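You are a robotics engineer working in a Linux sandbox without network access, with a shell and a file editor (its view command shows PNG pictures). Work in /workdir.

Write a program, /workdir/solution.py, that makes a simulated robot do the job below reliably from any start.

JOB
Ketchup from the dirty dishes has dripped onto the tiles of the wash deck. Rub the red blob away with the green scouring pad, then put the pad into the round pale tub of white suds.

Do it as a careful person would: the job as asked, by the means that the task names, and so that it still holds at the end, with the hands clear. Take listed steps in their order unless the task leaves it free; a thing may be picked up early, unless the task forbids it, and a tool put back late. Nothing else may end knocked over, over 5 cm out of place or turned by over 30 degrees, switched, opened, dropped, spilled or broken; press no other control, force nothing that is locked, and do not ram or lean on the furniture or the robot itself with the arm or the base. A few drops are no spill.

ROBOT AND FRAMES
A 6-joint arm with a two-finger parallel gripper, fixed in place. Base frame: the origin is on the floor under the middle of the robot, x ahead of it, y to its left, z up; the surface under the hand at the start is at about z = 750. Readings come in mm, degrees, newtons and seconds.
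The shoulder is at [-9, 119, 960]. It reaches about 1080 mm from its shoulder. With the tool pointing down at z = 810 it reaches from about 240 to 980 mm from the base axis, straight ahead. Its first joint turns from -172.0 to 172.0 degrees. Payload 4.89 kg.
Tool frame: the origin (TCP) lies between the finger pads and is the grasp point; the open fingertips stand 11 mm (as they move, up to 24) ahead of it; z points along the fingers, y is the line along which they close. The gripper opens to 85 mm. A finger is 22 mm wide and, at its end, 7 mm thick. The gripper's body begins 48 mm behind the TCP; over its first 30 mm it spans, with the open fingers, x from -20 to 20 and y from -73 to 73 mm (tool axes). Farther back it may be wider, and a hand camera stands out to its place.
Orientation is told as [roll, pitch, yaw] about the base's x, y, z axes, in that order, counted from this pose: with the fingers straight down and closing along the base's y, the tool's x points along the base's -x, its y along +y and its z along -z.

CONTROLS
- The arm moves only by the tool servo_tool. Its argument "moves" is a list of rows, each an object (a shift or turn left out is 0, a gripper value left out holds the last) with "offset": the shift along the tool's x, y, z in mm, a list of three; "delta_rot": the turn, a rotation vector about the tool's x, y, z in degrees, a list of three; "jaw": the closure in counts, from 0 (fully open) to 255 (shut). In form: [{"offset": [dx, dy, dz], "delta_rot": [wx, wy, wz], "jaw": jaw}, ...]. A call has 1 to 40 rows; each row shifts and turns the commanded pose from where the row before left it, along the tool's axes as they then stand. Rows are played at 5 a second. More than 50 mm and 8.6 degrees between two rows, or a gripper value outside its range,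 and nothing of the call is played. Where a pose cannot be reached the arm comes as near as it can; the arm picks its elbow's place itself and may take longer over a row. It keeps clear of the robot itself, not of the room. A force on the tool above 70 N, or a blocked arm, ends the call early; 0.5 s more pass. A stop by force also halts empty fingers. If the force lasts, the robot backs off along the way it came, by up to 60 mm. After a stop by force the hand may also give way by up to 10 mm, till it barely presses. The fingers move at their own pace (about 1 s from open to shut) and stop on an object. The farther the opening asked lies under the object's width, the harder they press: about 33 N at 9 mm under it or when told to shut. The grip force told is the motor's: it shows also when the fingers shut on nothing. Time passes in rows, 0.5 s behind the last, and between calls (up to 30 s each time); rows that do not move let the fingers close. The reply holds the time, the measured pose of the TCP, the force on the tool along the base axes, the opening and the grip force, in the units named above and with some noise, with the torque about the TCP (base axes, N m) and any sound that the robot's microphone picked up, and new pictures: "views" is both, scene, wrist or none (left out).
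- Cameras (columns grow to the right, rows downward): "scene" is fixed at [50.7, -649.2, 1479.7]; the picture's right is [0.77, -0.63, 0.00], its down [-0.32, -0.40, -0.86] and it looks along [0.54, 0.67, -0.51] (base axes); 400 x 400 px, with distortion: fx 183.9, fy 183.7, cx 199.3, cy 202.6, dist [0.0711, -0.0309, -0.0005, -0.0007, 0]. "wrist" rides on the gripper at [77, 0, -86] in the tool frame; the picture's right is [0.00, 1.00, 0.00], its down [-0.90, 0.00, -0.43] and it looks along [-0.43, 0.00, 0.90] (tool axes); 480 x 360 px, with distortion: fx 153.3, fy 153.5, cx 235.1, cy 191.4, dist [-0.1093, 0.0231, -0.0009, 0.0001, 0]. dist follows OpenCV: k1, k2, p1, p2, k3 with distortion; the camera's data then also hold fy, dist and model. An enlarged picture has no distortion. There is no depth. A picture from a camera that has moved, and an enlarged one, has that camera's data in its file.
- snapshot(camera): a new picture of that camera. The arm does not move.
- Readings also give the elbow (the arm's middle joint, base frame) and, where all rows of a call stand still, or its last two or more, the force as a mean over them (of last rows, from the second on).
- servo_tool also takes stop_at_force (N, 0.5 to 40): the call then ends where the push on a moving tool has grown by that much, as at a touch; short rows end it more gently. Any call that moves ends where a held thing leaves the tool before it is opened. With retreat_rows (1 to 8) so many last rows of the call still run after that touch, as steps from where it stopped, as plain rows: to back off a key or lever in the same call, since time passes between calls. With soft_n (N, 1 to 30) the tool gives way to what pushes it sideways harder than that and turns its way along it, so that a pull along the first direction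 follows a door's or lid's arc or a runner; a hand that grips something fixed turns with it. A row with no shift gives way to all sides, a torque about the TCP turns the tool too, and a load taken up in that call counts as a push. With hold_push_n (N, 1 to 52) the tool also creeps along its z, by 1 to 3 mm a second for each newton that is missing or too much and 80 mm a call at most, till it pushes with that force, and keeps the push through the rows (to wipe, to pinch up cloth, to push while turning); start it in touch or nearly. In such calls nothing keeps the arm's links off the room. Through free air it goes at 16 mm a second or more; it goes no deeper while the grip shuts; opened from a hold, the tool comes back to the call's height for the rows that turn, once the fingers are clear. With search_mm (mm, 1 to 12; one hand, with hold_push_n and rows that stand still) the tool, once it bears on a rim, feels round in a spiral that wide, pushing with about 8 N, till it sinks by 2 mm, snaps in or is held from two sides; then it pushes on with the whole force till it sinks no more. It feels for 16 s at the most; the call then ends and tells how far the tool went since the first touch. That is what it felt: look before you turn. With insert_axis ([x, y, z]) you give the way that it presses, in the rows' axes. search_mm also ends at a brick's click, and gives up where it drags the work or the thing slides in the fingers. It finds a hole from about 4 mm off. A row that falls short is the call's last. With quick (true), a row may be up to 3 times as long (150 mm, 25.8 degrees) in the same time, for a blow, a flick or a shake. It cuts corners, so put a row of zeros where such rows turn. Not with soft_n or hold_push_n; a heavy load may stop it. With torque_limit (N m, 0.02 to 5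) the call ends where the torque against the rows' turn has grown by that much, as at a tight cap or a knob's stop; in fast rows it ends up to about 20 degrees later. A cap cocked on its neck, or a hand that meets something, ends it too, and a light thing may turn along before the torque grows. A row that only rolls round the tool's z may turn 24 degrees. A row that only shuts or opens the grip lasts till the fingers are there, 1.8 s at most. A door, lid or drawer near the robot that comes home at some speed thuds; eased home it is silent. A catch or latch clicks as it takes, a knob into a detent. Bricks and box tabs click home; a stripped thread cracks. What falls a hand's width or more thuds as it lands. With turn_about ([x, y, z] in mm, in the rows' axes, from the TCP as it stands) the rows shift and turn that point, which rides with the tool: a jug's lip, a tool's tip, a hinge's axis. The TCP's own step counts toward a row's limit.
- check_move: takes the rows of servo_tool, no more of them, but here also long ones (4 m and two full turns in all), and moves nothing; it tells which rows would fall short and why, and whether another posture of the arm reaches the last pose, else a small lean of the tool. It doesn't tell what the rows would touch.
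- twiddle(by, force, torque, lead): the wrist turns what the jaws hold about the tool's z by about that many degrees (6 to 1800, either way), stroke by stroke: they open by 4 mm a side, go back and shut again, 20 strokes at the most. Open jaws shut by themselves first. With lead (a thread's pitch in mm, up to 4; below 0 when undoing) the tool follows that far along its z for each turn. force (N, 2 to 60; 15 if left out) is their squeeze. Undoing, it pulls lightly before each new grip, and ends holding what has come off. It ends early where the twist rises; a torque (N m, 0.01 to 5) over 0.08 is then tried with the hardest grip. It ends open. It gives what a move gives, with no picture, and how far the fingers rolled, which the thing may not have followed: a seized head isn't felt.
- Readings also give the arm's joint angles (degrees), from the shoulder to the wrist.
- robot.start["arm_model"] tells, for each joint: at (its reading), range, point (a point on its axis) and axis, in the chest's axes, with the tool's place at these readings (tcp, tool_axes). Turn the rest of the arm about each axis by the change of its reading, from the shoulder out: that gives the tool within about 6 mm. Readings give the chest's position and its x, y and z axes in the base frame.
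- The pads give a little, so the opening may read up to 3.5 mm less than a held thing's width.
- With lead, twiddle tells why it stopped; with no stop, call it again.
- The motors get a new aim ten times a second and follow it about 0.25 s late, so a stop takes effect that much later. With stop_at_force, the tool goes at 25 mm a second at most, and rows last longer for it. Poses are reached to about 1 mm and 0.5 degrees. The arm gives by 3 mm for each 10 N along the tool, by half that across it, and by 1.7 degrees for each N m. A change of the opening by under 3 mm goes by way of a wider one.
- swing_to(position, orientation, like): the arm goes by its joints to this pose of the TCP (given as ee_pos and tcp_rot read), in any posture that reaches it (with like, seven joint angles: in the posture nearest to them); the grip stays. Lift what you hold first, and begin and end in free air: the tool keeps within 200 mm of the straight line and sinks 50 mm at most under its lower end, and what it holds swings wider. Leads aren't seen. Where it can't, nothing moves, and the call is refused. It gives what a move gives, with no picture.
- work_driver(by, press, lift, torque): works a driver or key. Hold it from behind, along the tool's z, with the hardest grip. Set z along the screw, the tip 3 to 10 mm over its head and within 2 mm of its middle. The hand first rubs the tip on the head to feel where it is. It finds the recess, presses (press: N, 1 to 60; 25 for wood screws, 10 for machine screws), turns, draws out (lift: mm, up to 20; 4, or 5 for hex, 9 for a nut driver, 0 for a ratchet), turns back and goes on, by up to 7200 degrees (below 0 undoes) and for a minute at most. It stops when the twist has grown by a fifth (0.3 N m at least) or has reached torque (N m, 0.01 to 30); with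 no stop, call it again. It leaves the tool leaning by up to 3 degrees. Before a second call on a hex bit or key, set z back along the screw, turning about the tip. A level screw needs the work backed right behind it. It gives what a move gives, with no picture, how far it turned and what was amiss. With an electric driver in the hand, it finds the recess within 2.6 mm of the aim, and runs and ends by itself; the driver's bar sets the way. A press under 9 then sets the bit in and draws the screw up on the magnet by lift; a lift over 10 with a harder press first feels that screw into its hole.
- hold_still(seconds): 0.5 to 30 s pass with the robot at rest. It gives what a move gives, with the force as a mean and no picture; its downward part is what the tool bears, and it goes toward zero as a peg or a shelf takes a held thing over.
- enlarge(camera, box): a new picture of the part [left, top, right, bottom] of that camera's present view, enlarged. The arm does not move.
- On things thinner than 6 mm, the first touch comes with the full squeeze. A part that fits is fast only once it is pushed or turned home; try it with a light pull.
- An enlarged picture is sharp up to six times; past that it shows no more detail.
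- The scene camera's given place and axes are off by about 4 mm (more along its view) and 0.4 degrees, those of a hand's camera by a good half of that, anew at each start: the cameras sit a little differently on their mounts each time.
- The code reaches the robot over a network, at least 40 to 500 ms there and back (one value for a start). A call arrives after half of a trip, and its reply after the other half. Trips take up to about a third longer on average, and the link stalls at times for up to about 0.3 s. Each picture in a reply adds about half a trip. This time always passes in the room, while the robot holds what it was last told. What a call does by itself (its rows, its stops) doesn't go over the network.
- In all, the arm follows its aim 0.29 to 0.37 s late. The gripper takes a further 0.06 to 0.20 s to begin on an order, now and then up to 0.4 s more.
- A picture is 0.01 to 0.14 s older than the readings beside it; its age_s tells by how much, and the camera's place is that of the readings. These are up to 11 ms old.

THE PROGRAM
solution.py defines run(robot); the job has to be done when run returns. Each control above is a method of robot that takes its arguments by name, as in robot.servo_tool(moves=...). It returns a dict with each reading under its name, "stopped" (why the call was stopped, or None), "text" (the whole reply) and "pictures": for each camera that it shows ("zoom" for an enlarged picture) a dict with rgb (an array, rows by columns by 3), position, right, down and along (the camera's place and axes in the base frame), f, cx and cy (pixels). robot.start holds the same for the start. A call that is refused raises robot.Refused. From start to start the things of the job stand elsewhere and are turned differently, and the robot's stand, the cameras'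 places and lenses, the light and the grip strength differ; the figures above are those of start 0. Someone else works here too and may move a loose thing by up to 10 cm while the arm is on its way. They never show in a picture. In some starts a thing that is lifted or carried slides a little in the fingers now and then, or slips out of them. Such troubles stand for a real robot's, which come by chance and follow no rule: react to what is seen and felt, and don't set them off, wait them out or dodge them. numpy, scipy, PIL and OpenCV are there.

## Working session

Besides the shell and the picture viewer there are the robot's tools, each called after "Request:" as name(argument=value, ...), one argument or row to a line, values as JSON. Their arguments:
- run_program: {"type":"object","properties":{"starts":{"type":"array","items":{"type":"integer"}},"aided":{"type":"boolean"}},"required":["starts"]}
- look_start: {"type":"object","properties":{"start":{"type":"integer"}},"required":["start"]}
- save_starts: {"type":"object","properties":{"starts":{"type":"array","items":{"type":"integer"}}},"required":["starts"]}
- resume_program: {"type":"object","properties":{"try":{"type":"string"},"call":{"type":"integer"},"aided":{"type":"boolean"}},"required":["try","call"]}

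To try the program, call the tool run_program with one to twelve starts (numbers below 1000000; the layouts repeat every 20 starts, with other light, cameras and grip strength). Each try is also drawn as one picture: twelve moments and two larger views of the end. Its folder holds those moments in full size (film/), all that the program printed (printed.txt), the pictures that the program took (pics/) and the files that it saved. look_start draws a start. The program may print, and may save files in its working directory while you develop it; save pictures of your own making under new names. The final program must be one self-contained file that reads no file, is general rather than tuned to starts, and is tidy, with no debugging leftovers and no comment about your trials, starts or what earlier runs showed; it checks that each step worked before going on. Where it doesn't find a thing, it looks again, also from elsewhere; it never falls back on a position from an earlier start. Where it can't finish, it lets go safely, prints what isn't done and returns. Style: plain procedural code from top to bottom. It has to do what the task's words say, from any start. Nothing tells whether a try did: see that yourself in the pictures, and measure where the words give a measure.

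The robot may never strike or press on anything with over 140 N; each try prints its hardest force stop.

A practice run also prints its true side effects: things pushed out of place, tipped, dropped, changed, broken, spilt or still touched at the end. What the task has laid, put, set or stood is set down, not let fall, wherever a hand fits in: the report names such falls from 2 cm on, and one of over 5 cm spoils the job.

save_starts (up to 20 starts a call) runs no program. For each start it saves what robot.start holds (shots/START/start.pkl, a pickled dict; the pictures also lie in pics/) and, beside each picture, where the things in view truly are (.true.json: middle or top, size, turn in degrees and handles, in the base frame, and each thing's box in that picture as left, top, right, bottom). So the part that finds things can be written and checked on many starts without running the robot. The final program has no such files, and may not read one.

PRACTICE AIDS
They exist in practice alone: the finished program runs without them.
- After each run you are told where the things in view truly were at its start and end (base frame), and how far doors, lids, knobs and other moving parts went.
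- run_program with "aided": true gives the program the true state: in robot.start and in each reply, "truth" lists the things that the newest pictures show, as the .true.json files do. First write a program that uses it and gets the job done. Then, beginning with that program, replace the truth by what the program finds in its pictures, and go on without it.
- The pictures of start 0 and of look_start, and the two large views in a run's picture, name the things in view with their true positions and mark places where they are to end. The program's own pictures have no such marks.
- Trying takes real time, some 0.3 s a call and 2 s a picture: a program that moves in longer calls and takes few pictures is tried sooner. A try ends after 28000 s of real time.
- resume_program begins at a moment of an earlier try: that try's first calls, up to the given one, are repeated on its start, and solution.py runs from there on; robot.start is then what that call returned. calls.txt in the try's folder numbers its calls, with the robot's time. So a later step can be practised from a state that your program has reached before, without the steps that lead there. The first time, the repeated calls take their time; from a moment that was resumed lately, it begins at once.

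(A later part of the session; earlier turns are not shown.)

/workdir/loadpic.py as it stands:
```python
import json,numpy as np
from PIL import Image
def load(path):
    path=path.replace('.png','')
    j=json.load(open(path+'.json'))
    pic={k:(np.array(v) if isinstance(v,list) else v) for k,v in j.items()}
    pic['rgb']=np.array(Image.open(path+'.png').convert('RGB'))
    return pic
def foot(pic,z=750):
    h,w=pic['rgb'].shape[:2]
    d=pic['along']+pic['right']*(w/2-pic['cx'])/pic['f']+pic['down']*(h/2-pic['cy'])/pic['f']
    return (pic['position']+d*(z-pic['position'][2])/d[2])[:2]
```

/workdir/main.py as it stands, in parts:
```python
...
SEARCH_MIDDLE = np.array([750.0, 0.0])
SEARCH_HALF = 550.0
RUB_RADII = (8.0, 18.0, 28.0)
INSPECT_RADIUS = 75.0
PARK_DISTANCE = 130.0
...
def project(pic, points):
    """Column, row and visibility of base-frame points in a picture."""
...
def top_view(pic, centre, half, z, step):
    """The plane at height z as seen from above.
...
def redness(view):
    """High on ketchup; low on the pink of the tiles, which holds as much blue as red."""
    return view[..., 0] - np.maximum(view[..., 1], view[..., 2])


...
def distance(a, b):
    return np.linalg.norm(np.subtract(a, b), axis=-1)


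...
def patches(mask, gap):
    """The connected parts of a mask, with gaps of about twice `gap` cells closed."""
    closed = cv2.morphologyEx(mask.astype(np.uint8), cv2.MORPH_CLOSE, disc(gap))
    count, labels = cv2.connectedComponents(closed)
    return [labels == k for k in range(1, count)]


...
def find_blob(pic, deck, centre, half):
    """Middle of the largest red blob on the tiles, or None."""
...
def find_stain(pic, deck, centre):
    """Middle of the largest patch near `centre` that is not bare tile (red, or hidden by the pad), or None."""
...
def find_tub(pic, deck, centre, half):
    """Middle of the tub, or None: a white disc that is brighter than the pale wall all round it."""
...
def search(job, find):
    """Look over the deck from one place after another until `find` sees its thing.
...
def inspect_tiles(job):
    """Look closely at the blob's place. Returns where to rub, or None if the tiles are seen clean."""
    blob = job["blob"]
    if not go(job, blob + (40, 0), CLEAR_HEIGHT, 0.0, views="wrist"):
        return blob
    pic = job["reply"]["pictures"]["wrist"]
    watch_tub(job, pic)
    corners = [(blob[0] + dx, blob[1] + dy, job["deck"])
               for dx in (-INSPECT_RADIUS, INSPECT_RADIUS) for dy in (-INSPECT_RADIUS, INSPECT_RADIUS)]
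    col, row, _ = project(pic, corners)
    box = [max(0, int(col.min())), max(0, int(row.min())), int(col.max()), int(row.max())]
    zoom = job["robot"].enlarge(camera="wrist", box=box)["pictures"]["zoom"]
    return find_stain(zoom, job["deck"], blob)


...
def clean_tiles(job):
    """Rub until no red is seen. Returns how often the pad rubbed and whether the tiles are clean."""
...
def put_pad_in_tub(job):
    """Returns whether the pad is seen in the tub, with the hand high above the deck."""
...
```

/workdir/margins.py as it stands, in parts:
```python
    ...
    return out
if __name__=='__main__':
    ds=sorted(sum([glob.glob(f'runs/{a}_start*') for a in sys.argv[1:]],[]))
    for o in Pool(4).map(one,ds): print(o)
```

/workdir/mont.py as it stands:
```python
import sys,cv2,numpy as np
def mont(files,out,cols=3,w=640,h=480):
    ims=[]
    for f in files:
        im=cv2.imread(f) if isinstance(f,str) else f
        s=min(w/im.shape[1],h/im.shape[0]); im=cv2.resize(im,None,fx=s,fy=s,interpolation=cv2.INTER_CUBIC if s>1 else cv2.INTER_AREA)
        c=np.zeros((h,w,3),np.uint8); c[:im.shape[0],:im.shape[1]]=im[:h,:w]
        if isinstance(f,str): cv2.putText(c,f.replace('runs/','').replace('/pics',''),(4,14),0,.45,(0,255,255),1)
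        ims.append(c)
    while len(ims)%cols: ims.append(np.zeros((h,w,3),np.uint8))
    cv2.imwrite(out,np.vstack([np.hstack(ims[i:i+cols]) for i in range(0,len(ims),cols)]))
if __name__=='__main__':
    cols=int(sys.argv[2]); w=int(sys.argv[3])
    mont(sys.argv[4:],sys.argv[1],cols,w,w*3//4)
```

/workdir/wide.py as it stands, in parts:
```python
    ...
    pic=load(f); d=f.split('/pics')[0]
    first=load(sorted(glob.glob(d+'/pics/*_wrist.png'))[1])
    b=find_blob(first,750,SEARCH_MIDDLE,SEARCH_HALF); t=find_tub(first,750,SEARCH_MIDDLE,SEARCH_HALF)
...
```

View /workdir/v/wide.png

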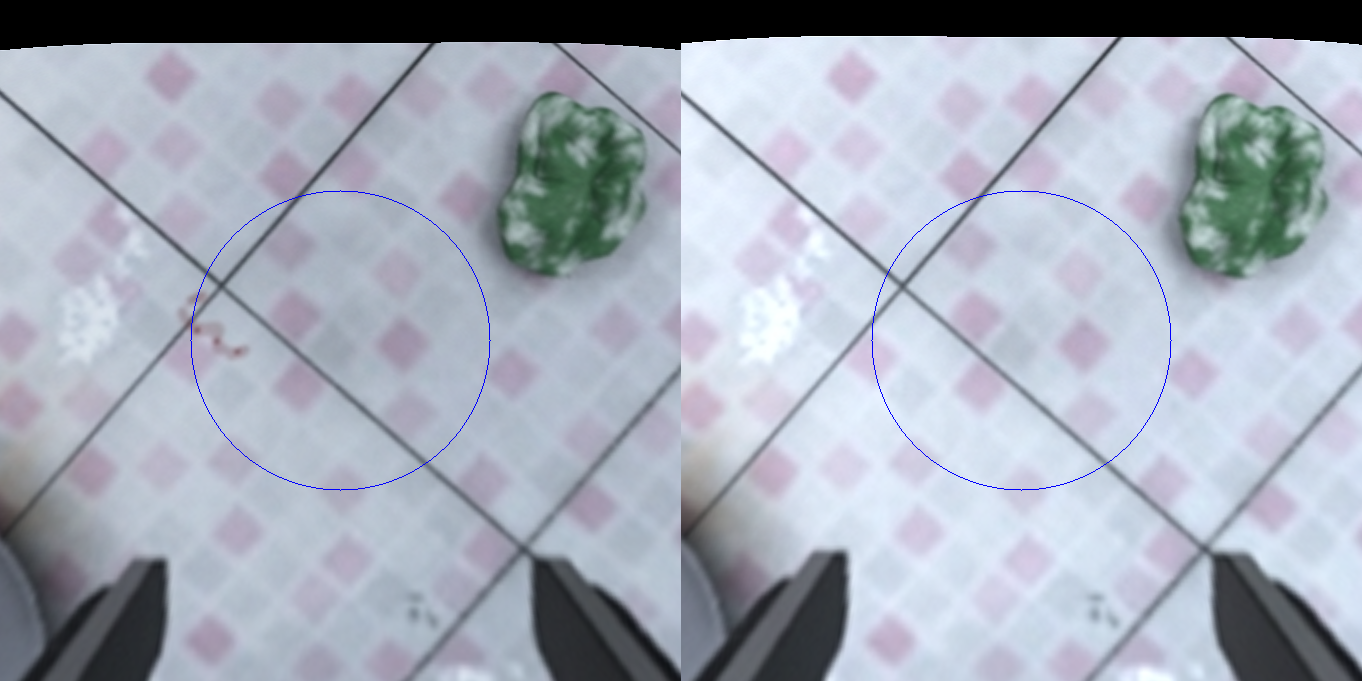

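```bash
cd /workdir && cat > wide2.py <<'E'
import sys,glob,numpy as np,cv2,re
from loadpic import *
from main import *
from PIL import Image
from multiprocessing import Pool
def topimg(pic,c,half,step=0.5):
    ticks=np.arange(-half,half+step/2,step)
    xy=np.dstack(np.meshgrid(c[0]+ticks,c[1]+ticks,indexing='ij'))
    col,row,seen=project(pic,np.dstack([xy,np.full(xy.shape[:2],750.5)]))
    return cv2.remap(pic['rgb'],np.where(seen,col,-9).astype(np.float32),np.where(seen,row,-9).astype(np.float32),cv2.INTER_CUBIC)
def one(d):
    z=sorted(glob.glob(d+'/pics/*_zoom.png'))[-1]
    n=int(re.search(r'(\d+)_zoom',z).group(1))
    f=[g for g in sorted(glob.glob(d+'/pics/*_wrist.png')) if int(re.search(r'(\d+)_wrist',g).group(1))<n][-1]
    pic=load(f)
    first=load(sorted(glob.glob(d+'/pics/*_wrist.png'))[1])
    b=find_blob(first,750,SEARCH_MIDDLE,SEARCH_HALF); t=find_tub(first,750,SEARCH_MIDDLE,SEARCH_HALF)
    im=topimg(pic,b,160,1.0).copy()
    view,xy,seen=top_view(pic,b,160,750.5,0.5); view=cv2.GaussianBlur(view,(0,0),1.0)
    ok=seen&(view[...,0]>-1.2)
    r=redness(view)*ok; D=distance(xy,b)
    red=r>0.13
    s=f'{d[5:]} {b.round()} tub {distance(b,t):.0f} max r<75 {r[D<75].max():.3f} <110 {r[D<110].max():.3f} <130 {r[D<130].max():.3f} <150 {r[D<150].max():.3f} '+str([(float(p.sum()*.25),round(float(D[p].min()))) for p in patches(red,10) if p.sum()*.25>2])
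    cv2.putText(im,d[5:],(3,12),0,0.4,(255,255,0),1)
    return s,im
if __name__=='__main__':
    ds=sorted(sum([glob.glob(f'runs/{a}_start*') for a in sys.argv[1:]],[]))
    res=Pool(4).map(one,ds)
    for s,_ in res: print(s)
    ims=[i for _,i in res]
    while len(ims)%6: ims.append(np.zeros_like(ims[0]))
    Image.fromarray(np.vstack([np.hstack(ims[k:k+6]) for k in range(0,len(ims),6)])).save('v/wide.png')
E
python3 wide2.py 012 013 017
```

```text
012_start100 [700.  43.] tub 294 max r<75 0.078 <110 0.086 <130 0.086 <150 0.103 []
012_start101 [699.  96.] tub 238 max r<75 0.083 <110 0.090 <130 0.090 <150 0.109 []
012_start103 [697. 101.] tub 246 max r<75 0.080 <110 0.090 <130 0.090 <150 0.110 []
012_start107 [701. 145.] tub 303 max r<75 0.081 <110 0.084 <130 0.084 <150 0.100 []
013_start102 [703.  96.] tub 258 max r<75 0.079 <110 0.080 <130 0.081 <150 0.095 []
013_start104 [694.  49.] tub 239 max r<75 0.082 <110 0.088 <130 0.088 <150 0.114 []
013_start105 [698.  98.] tub 271 max r<75 0.088 <110 0.091 <130 0.091 <150 0.112 []
013_start106 [748. 148.] tub 210 max r<75 0.085 <110 0.087 <130 0.087 <150 0.087 []
013_start108 [701.  50.] tub 196 max r<75 0.083 <110 0.087 <130 0.087 <150 0.087 []
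013_start109 [751.  99.] tub 223 max r<75 0.078 <110 0.083 <130 0.083 <150 0.103 []
013_start110 [746. 150.] tub 229 max r<75 0.083 <110 0.087 <130 0.087 <150 0.097 []
013_start111 [750.  97.] tub 213 max r<75 0.084 <110 0.084 <130 0.088 <150 0.106 []
013_start112 [702.  45.] tub 205 max r<75 0.083 <110 0.086 <130 0.086 <150 0.086 []
013_start113 [744. 150.] tub 276 max r<75 0.081 <110 0.086 <130 0.086 <150 0.104 []
013_start114 [700.  49.] tub 227 max r<75 0.082 <110 0.090 <130 0.090 <150 0.103 []
013_start115 [697.  98.] tub 280 max r<75 0.089 <110 0.093 <130 0.093 <150 0.108 []
017_start116 [701. 147.] tub 281 max r<75 0.081 <110 0.090 <130 0.090 <150 0.103 []
017_start117 [698.  97.] tub 313 max r<75 0.077 <110 0.085 <130 0.085 <150 0.099 []
017_start118 [702.  96.] tub 262 max r<75 0.085 <110 0.091 <130 0.091 <150 0.113 []
017_start119 [697.  47.] tub 308 max r<75 0.077 <110 0.083 <130 0.083 <150 0.098 []
017_start226 [747. 149.] tub 211 max r<75 0.086 <110 0.087 <130 0.087 <150 0.087 []
017_start330 [752. 149.] tub 225 max r<75 0.079 <110 0.079 <130 0.079 <150 0.098 []
017_start453 [749. 150.] tub 278 max r<75 0.076 <110 0.085 <130 0.085 <150 0.103 []
017_start549 [749.  98.] tub 223 max r<75 0.079 <110 0.091 <130 0.091 <150 0.113 []
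017_start671 [750.  97.] tub 214 max r<75 0.084 <110 0.084 <130 0.091 <150 0.109 []
017_start760 [702.  47.] tub 295 max r<75 0.089 <110 0.094 <130 0.094 <150 0.106 []
017_start881 [701.  96.] tub 238 max r<75 0.079 <110 0.086 <130 0.086 <150 0.105 []
017_start992 [699.  52.] tub 205 max r<75 0.093 <110 0.093 <130 0.093 <150 0.093 []
```

View /workdir/v/wide.png

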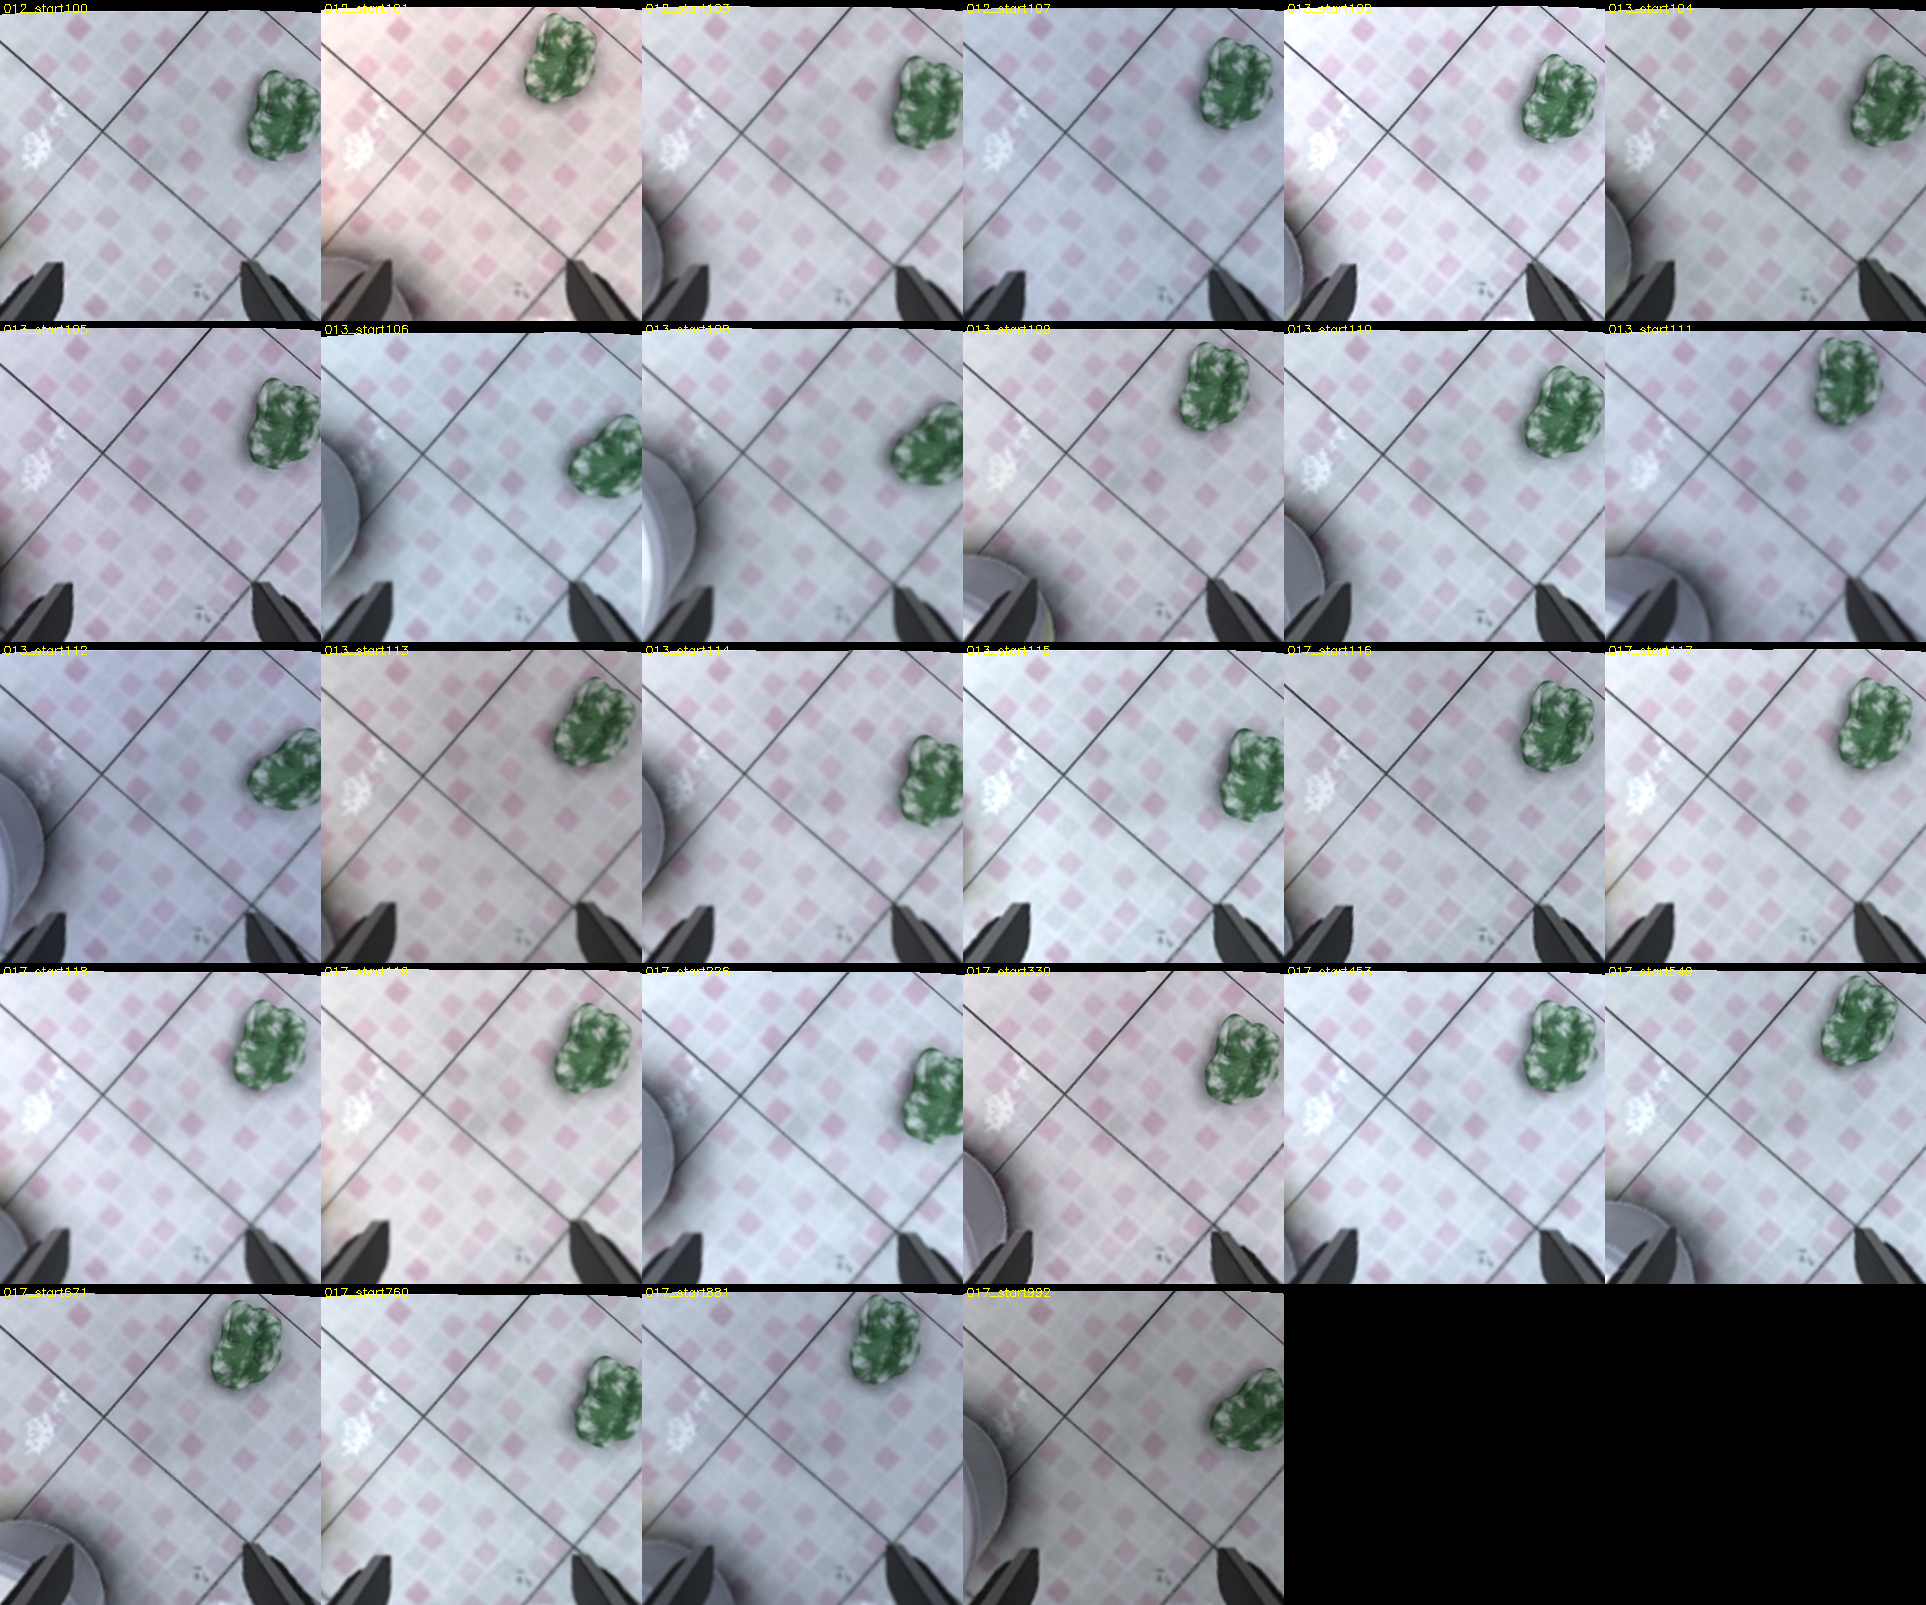

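```bash
cd /workdir && cp main.py main_r017.py && python3 - <<'E'
s=open('main.py').read()
s=s.replace("INSPECT_RADIUS = 75.0","INSPECT_RADIUS = 125.0")
old='''    col, row, _ = project(pic, corners)
    box = [max(0, int(col.min())), max(0, int(row.min())), int(col.max()), int(row.max())]
'''
new='''    col, row, _ = project(pic, corners)
    rows, cols = np.shape(pic["rgb"])[:2]
    box = np.clip([col.min(), row.min(), col.max(), row.max()], 0, [cols, rows] * 2).astype(int).tolist()
'''
assert old in s
s=s.replace(old,new)
old='''    """Look closely at the blob's place. Returns where to rub, or None if the tiles are seen clean."""'''
new='''    """Look closely at the blob's place and as far round it as rubbing can smear it.

    Returns where to rub, or None if the tiles are seen clean.
    """'''
assert old in s
s=s.replace(old,new)
open('main.py','w').write(s)
E
cp main.py solution.py; diff main_r017.py main.py
python3 - <<'E'
import sys; sys.path.insert(0,'/workdir')
import os; os.chdir('/workdir')
from loadpic import *; from main import *
import time
for f in ['085','138','009']:
    pic=load(f'runs/017_start453/pics/{f}_wrist.png'); b=np.array([749.,150.])
    t=time.time(); print(f,find_stain(pic,750,b),time.time()-t)
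    corners=[(b[0]+dx,b[1]+dy,750) for dx in(-125,125) for dy in (-125,125)]
    col,row,_=project(pic,corners); rows,cols=pic['rgb'].shape[:2]
    print(np.clip([col.min(), row.min(), col.max(), row.max()], 0, [cols, rows] * 2).astype(int).tolist())
E
```

```text
40c40
< INSPECT_RADIUS = 75.0
---
> INSPECT_RADIUS = 125.0
371c371,374
<     """Look closely at the blob's place. Returns where to rub, or None if the tiles are seen clean."""
---
>     """Look closely at the blob's place and as far round it as rubbing can smear it.
> 
>     Returns where to rub, or None if the tiles are seen clean.
>     """
380c383,384
<     box = [max(0, int(col.min())), max(0, int(row.min())), int(col.max()), int(row.max())]
---
>     rows, cols = np.shape(pic["rgb"])[:2]
>     box = np.clip([col.min(), row.min(), col.max(), row.max()], 0, [cols, rows] * 2).astype(int).tolist()
085 [742.71491228  77.54824561] 0.1526806354522705
[121, 33, 349, 222]
138 None 0.15869808197021484
[121, 37, 348, 224]
009 [750.2919571  150.72198391] 0.12984490394592285
[121, 35, 348, 223]
```

Request:
run_program(
  starts=[1013,2033,3053,4006,5010,6008,7012,8001,9002,10003,11004,12005],
)

```text
start 1013: the program ran to its end; ended at 177 s after 97 calls; force stops 0; side effects: none; picture: runs/018_start1013/film.png
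truly, at the start (base frame, mm): scouring pad middle [955.0, 255.0, 761.0]; soap tub middle [905.0, -82.0, 787.0], turned -72.0 degrees
truly, at the end (base frame, mm): scouring pad middle [905.0, -87.0, 797.0]; soap tub middle [905.0, -82.0, 787.0], turned -72.0 degrees
Done: the tiles are clean and the pad is in the tub.

start 2033: the program ran to its end; ended at 178 s after 97 calls; force stops 0; side effects: none; picture: runs/018_start2033/film.png
truly, at the start (base frame, mm): scouring pad middle [955.0, 255.0, 761.0]; soap tub middle [905.0, -82.0, 787.0], turned -72.0 degrees
truly, at the end (base frame, mm): scouring pad middle [906.0, -84.0, 797.0]; soap tub middle [905.0, -82.0, 787.0], turned -72.0 degrees
Done: the tiles are clean and the pad is in the tub.

start 3053: the program ran to its end; ended at 176 s after 97 calls; force stops 0; side effects: none; picture: runs/018_start3053/film.png
truly, at the start (base frame, mm): scouring pad middle [955.0, 255.0, 761.0]; soap tub middle [905.0, -82.0, 787.0], turned -72.0 degrees
truly, at the end (base frame, mm): scouring pad middle [906.0, -87.0, 797.0]; soap tub middle [905.0, -82.0, 787.0], turned -72.0 degrees
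Done: the tiles are clean and the pad is in the tub.

start 4006: the program ran to its end; ended at 197 s after 96 calls; force stops 0; side effects: none; picture: runs/018_start4006/film.png
truly, at the start (base frame, mm): scouring pad middle [955.0, 255.0, 761.0]; soap tub middle [780.0, -58.0, 787.0], turned -102.0 degrees
truly, at the end (base frame, mm): scouring pad middle [776.0, -61.0, 798.0]; soap tub middle [780.0, -58.0, 787.0], turned -102.0 degrees
Done: the tiles are clean and the pad is in the tub.

start 5010: the program ran to its end; ended at 180 s after 98 calls; force stops 0; side effects: none; picture: runs/018_start5010/film.png
truly, at the start (base frame, mm): scouring pad middle [955.0, 255.0, 761.0]; soap tub middle [854.0, -52.0, 787.0], turned 107.0 degrees
truly, at the end (base frame, mm): scouring pad middle [853.0, -59.0, 797.0]; soap tub middle [854.0, -52.0, 787.0], turned 107.0 degrees
Done: the tiles are clean and the pad is in the tub.

start 6008: the program ran to its end; ended at 159 s after 82 calls; force stops 0; side effects: none; picture: runs/018_start6008/film.png
truly, at the start (base frame, mm): scouring pad middle [905.0, 155.0, 761.0]; soap tub middle [748.0, -142.0, 787.0], turned 89.0 degrees
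truly, at the end (base frame, mm): scouring pad middle [746.0, -146.0, 797.0]; soap tub middle [748.0, -142.0, 787.0], turned 89.0 degrees; ladle middle [1074.0, 90.0, 854.0], turned -84.0 degrees
Done: the tiles are clean and the pad is in the tub.

start 7012: the program ran to its end; ended at 188 s after 82 calls; force stops 0; side effects: none; picture: runs/018_start7012/film.png
truly, at the start (base frame, mm): scouring pad middle [905.0, 155.0, 761.0]; soap tub middle [746.0, -152.0, 787.0], turned 169.0 degrees
truly, at the end (base frame, mm): scouring pad middle [747.0, -151.0, 797.0]; soap tub middle [746.0, -152.0, 787.0], turned 169.0 degrees; ladle middle [1074.0, 90.0, 854.0], turned -84.0 degrees; deep plate middle [1169.0, -2.0, 848.0], turned -79.0 degrees
Done: the tiles are clean and the pad is in the tub.

start 8001: the program ran to its end; ended at 159 s after 83 calls; force stops 0; side effects: none; picture: runs/018_start8001/film.png
truly, at the start (base frame, mm): scouring pad middle [905.0, 205.0, 761.0]; soap tub middle [884.0, -54.0, 787.0], turned -96.0 degrees
truly, at the end (base frame, mm): scouring pad middle [884.0, -55.0, 797.0]; soap tub middle [884.0, -54.0, 787.0], turned -96.0 degrees; ladle middle [1074.0, 140.0, 854.0], turned -84.0 degrees; deep plate middle [1169.0, 48.0, 848.0], turned -79.0 degrees
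Done: the tiles are clean and the pad is in the tub.

start 9002: the program ran to its end; ended at 154 s after 82 calls; force stops 0; side effects: none; picture: runs/018_start9002/film.png
truly, at the start (base frame, mm): scouring pad middle [905.0, 205.0, 761.0]; soap tub middle [818.0, -130.0, 787.0], turned 16.0 degrees
truly, at the end (base frame, mm): scouring pad middle [819.0, -127.0, 797.0]; soap tub middle [818.0, -130.0, 787.0], turned 16.0 degrees; ladle middle [1074.0, 140.0, 854.0], turned -84.0 degrees; deep plate middle [1169.0, 48.0, 848.0], turned -79.0 degrees; deep plate middle [1169.0, 48.0, 844.0], turned -90.0 degrees
Done: the tiles are clean and the pad is in the tub.

start 10003: the program ran to its end; ended at 156 s after 82 calls; force stops 0; side effects: none; picture: runs/018_start10003/film.png
truly, at the start (base frame, mm): scouring pad middle [905.0, 205.0, 761.0]; soap tub middle [799.0, -122.0, 787.0], turned 174.0 degrees
truly, at the end (base frame, mm): scouring pad middle [797.0, -129.0, 797.0]; soap tub middle [799.0, -122.0, 787.0], turned 174.0 degrees; ladle middle [1074.0, 140.0, 854.0], turned -84.0 degrees; deep plate middle [1169.0, 48.0, 848.0], turned -79.0 degrees; deep plate middle [1169.0, 48.0, 844.0], turned -90.0 degrees
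Done: the tiles are clean and the pad is in the tub.

start 11004: the program ran to its end; ended at 181 s after 84 calls; force stops 0; side effects: none; picture: runs/018_start11004/film.png
truly, at the start (base frame, mm): scouring pad middle [905.0, 155.0, 761.0]; soap tub middle [793.0, -169.0, 787.0], turned -119.0 degrees
truly, at the end (base frame, mm): scouring pad middle [795.0, -176.0, 797.0]; soap tub middle [793.0, -169.0, 787.0], turned -119.0 degrees; ladle middle [1074.0, 90.0, 854.0], turned -84.0 degrees
Done: the tiles are clean and the pad is in the tub.

start 12005: the program ran to its end; ended at 156 s after 83 calls; force stops 0; side effects: none; picture: runs/018_start12005/film.png
truly, at the start (base frame, mm): scouring pad middle [905.0, 205.0, 761.0]; soap tub middle [813.0, -148.0, 787.0], turned -152.0 degrees
truly, at the end (base frame, mm): scouring pad middle [812.0, -151.0, 797.0]; soap tub middle [813.0, -148.0, 787.0], turned -152.0 degrees; ladle middle [1074.0, 140.0, 854.0], turned -84.0 degrees; deep plate middle [1169.0, 48.0, 848.0], turned -79.0 degrees; deep plate middle [1169.0, 48.0, 844.0], turned -90.0 degrees
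Done: the tiles are clean and the pad is in the tub.
```

```bash
cd /workdir && python3 mont.py v/m.png 4 420 $(for d in runs/018_start*; do ls $d/pics/*zoom.png | tail -1; done) && cat > endred.py <<'E'
import sys,glob,numpy as np,cv2,re
from loadpic import *
from main import *
from PIL import Image
from multiprocessing import Pool
from wide2 import topimg
def one(d):
    ws=sorted(glob.glob(d+'/pics/*_wrist.png')); zs=sorted(glob.glob(d+'/pics/*_zoom.png'))
    first=load(ws[1]); b=find_blob(first,750,SEARCH_MIDDLE,SEARCH_HALF)
    z=load(zs[-1]); view,xy,seen=top_view(z,b,125,750.5,.5); view=cv2.GaussianBlur(view,(0,0),1.0)
    ok=seen&(view[...,0]>-1.2)&(distance(xy,b)<125); zmax=redness(view)[ok].max(); cover=seen[distance(xy,b)<125].mean()
    pic=load(ws[-1]); view,xy,seen=top_view(pic,b,230,750.5,1.); r=redness(view)*(seen&(view[...,0]>-1.2)); D=distance(xy,b)
    s=f'{d[5:]} zooms {len(zs)} zoommax {zmax:.3f} cover {cover:.2f} end: '+str([(float(p.sum()),(xy[p].mean(0)-b).round().tolist()) for p in patches((r>.13)&(D<230),4) if p.sum()>3])
    im=topimg(pic,b+(30,-60),260,1.25).copy(); cv2.putText(im,d[5:],(3,12),0,0.4,(255,255,0),1)
    return s,im
if __name__=='__main__':
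    ds=sorted(sum([glob.glob(f'runs/{a}_start*') for a in sys.argv[1:]],[]))
    res=Pool(4).map(one,ds)
    for s,_ in res: print(s)
    ims=[i for _,i in res]
    while len(ims)%4: ims.append(np.zeros_like(ims[0]))
    Image.fromarray(np.vstack([np.hstack(ims[k:k+4]) for k in range(0,len(ims),4)])).save('v/end.png')
E
python3 endred.py 018
```

```text
018_start10003 zooms 2 zoommax 0.100 cover 1.00 end: []
018_start1013 zooms 2 zoommax 0.101 cover 1.00 end: [(22.0, [81.0, -174.0])]
018_start11004 zooms 2 zoommax 0.093 cover 1.00 end: []
018_start12005 zooms 2 zoommax 0.096 cover 1.00 end: []
018_start2033 zooms 2 zoommax 0.100 cover 1.00 end: [(29.0, [81.0, -173.0])]
018_start3053 zooms 2 zoommax 0.094 cover 1.00 end: [(77.0, [81.0, -172.0])]
018_start4006 zooms 2 zoommax 0.095 cover 1.00 end: []
018_start5010 zooms 2 zoommax 0.098 cover 1.00 end: []
018_start6008 zooms 2 zoommax 0.097 cover 1.00 end: []
018_start7012 zooms 2 zoommax 0.098 cover 1.00 end: []
018_start8001 zooms 2 zoommax 0.097 cover 1.00 end: [(43.0, [86.0, -174.0])]
018_start9002 zooms 2 zoommax 0.097 cover 1.00 end: []
```

View /workdir/v/m.png

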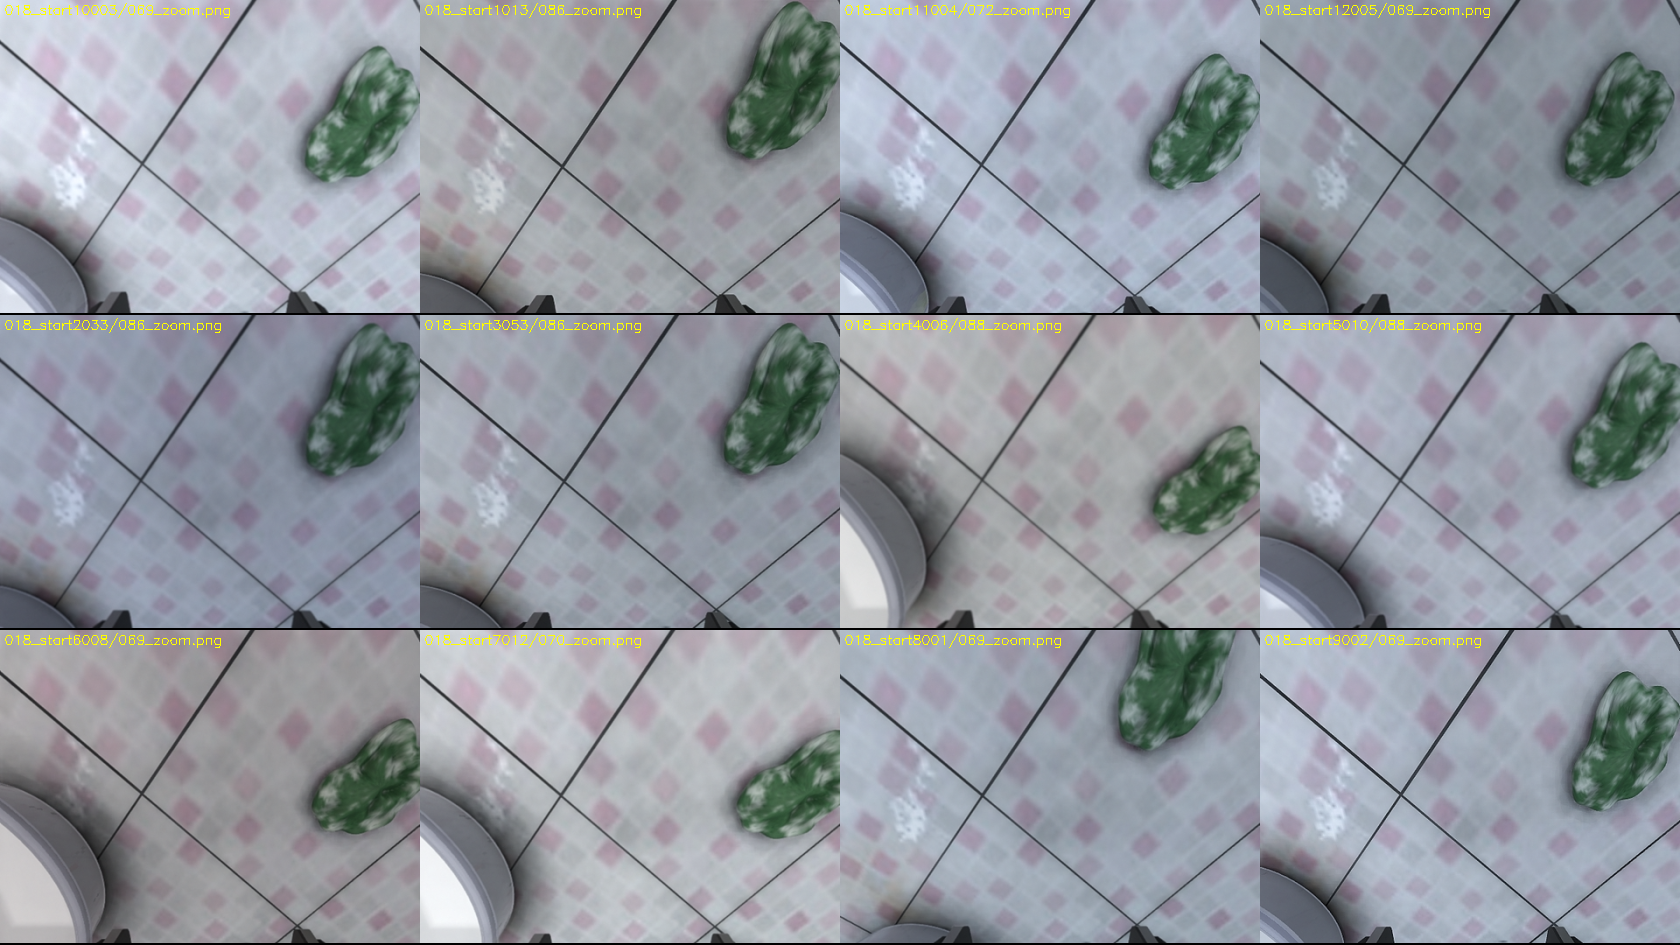

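View /workdir/v/end.png

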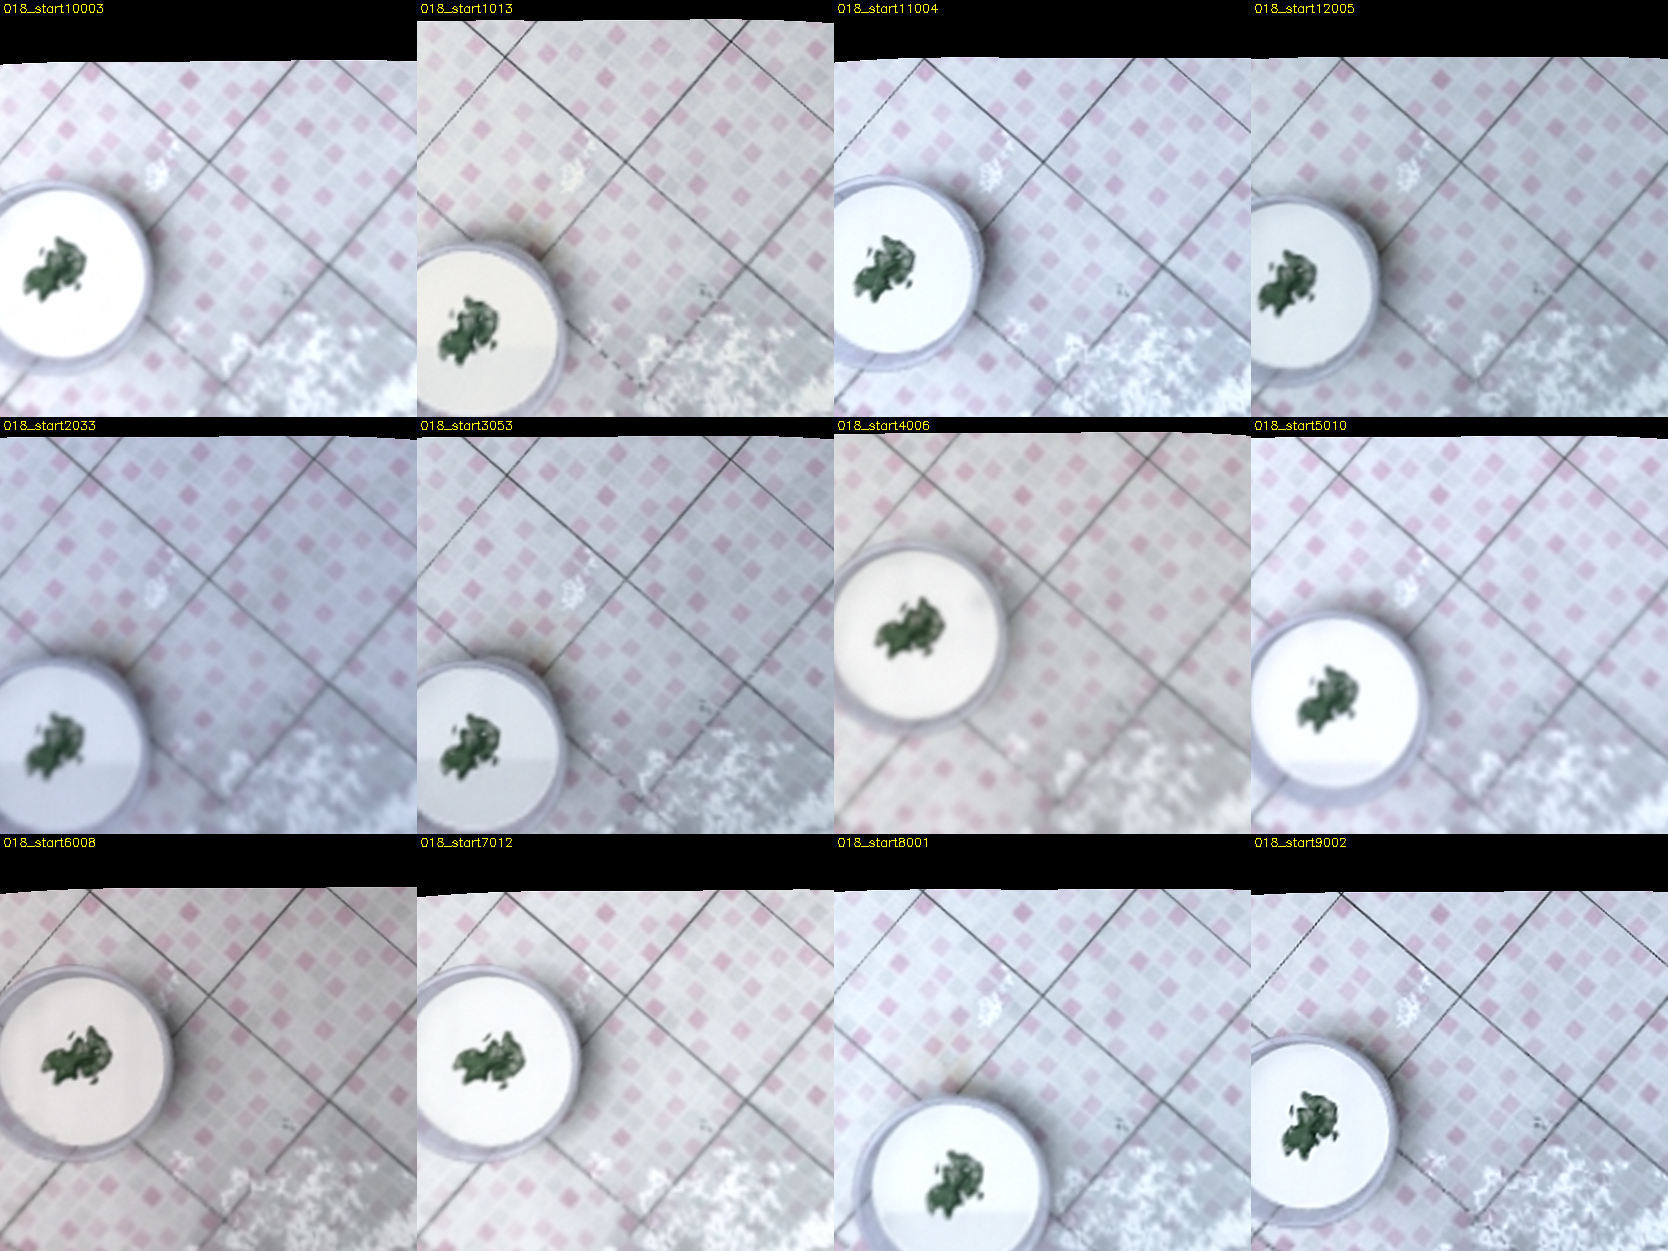

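```bash
cd /workdir && python3 - <<'E'
import glob,numpy as np,cv2
from loadpic import *; from main import *
for n in (1013,2033,3053,8001):
    ws=sorted(glob.glob(f'runs/018_start{n}/pics/*_wrist.png'))
    pic=load(ws[1]); b=find_blob(pic,750,SEARCH_MIDDLE,SEARCH_HALF)
    view,xy,seen=top_view(pic,b,230,750.5,1.); r=redness(view)*(seen&(view[...,0]>-1.2)); D=distance(xy,b)
    print(n,ws[1][-13:],[(float(p.sum()),(xy[p].mean(0)-b).round().tolist()) for p in patches((r>.13)&(D<230),4) if p.sum()>3])
E
```

```text
1013 003_wrist.png [(968.0, [0.0, 0.0]), (79.0, [82.0, -173.0])]
2033 003_wrist.png [(970.0, [0.0, 0.0]), (30.0, [81.0, -173.0])]
3053 003_wrist.png [(949.0, [0.0, 0.0]), (56.0, [83.0, -171.0])]
8001 003_wrist.png [(927.0, [0.0, -0.0]), (20.0, [85.0, -172.0])]
```

Request:
run_program(
  starts=[453],
  aided=true,
)

```text
start 453: the program ran to its end; ended at 182 s after 97 calls; force stops 0; side effects: none; picture: runs/019_start453/film.png
truly, at the start (base frame, mm): scouring pad middle [955.0, 255.0, 761.0]; soap tub middle [905.0, -82.0, 787.0], turned -72.0 degrees
truly, at the end (base frame, mm): scouring pad middle [903.0, -82.0, 797.0]; soap tub middle [905.0, -82.0, 787.0], turned -72.0 degrees
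Done: the tiles are clean and the pad is in the tub.
```

```bash
cd /workdir && cat main.py > solution.py && cat >> solution.py <<'E'


def do_job(job):
    job["blob"], job["tub"] = np.array([749.0, 150.0]), np.array([904.0, -80.0])
    print("first look:", inspect_tiles(job))
    print("clean_tiles:", clean_tiles(job))
    return None if put_pad_in_tub(job) else "pad"
E
```

```text
(no output)
```

Request:
resume_program(
  try="017_start453",
  call=65,
  aided=true,
)

```text
start 453: the program ran to its end; ended at 290 s after 82 calls; force stops 0; side effects: none; picture: runs/020_start453/film.png
truly, at the start (base frame, mm): scouring pad middle [955.0, 255.0, 761.0]; soap tub middle [905.0, -82.0, 787.0], turned -72.0 degrees
truly, at the end (base frame, mm): scouring pad middle [903.0, -82.0, 797.0]; soap tub middle [905.0, -82.0, 787.0], turned -72.0 degrees
first look: None
clean_tiles: (1, True)
Done: the tiles are clean and the pad is in the tub.
```

```bash
cd /workdir && cp main.py solution.py && d=$(ls -d runs/020*) && ls $d/pics | grep zoom.png && python3 mont.py v/m.png 3 520 $d/pics/*zoom.png
```

```text
087_zoom.png
090_zoom.png
147_zoom.png
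```

View /workdir/v/m.png

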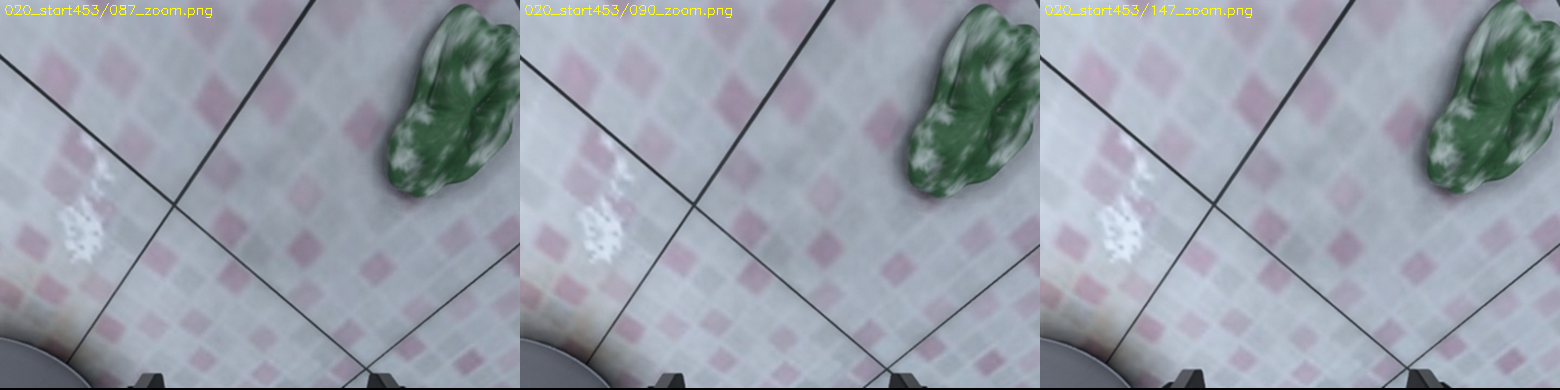

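```bash
cd /workdir && cat main.py > solution.py && cat >> solution.py <<'E'


_rub, _inspect = rub, inspect_tiles
_n = [0]
def rub(job, stain):
    global RUB_RADII
    _n[0] += 1
    RUB_RADII = (2.0,) if _n[0] == 1 else (8.0, 18.0, 28.0)
    return _rub(job, stain + (0, 22) if _n[0] == 1 else stain)
def inspect_tiles(job):
    out = _inspect(job)
    print("inspect:", None if out is None else (out - job["blob"]).round())
    return out
E
```

```text
(no output)
```

Request:
run_program(
  starts=[1,8,13],
  aided=true,
)

```text
start 1: the program ran to its end; ended at 128 s after 82 calls; force stops 0; side effects: none; picture: runs/021_start1/film.png
truly, at the start (base frame, mm): scouring pad middle [905.0, 205.0, 761.0]; soap tub middle [884.0, -54.0, 787.0], turned -96.0 degrees
truly, at the end (base frame, mm): scouring pad middle [886.0, -56.0, 797.0]; soap tub middle [884.0, -54.0, 787.0], turned -96.0 degrees; ladle middle [1074.0, 140.0, 854.0], turned -84.0 degrees; deep plate middle [1169.0, 48.0, 848.0], turned -79.0 degrees
inspect: [1. 1.]
inspect: None
Done: the tiles are clean and the pad is in the tub.

start 8: the program ran to its end; ended at 148 s after 81 calls; force stops 0; side effects: none; picture: runs/021_start8/film.png
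truly, at the start (base frame, mm): scouring pad middle [905.0, 155.0, 761.0]; soap tub middle [748.0, -142.0, 787.0], turned 89.0 degrees
truly, at the end (base frame, mm): scouring pad middle [748.0, -144.0, 797.0]; soap tub middle [748.0, -142.0, 787.0], turned 89.0 degrees; ladle middle [1074.0, 90.0, 854.0], turned -84.0 degrees; deep plate middle [1169.0, -2.0, 848.0], turned -79.0 degrees
inspect: [-0.  1.]
inspect: None
Done: the tiles are clean and the pad is in the tub.

start 13: the program ran to its end; ended at 155 s after 95 calls; force stops 0; side effects: none; picture: runs/021_start13/film.png
truly, at the start (base frame, mm): scouring pad middle [955.0, 255.0, 761.0]; soap tub middle [905.0, -82.0, 787.0], turned -72.0 degrees
truly, at the end (base frame, mm): scouring pad middle [903.0, -88.0, 797.0]; soap tub middle [905.0, -82.0, 787.0], turned -72.0 degrees
inspect: [ 2. -1.]
inspect: None
Done: the tiles are clean and the pad is in the tub.
```

```bash
cd /workdir && cp main.py solution.py && python3 mont.py v/m.png 3 520 runs/021*/pics/*zoom.png
```

```text
(no output)
```

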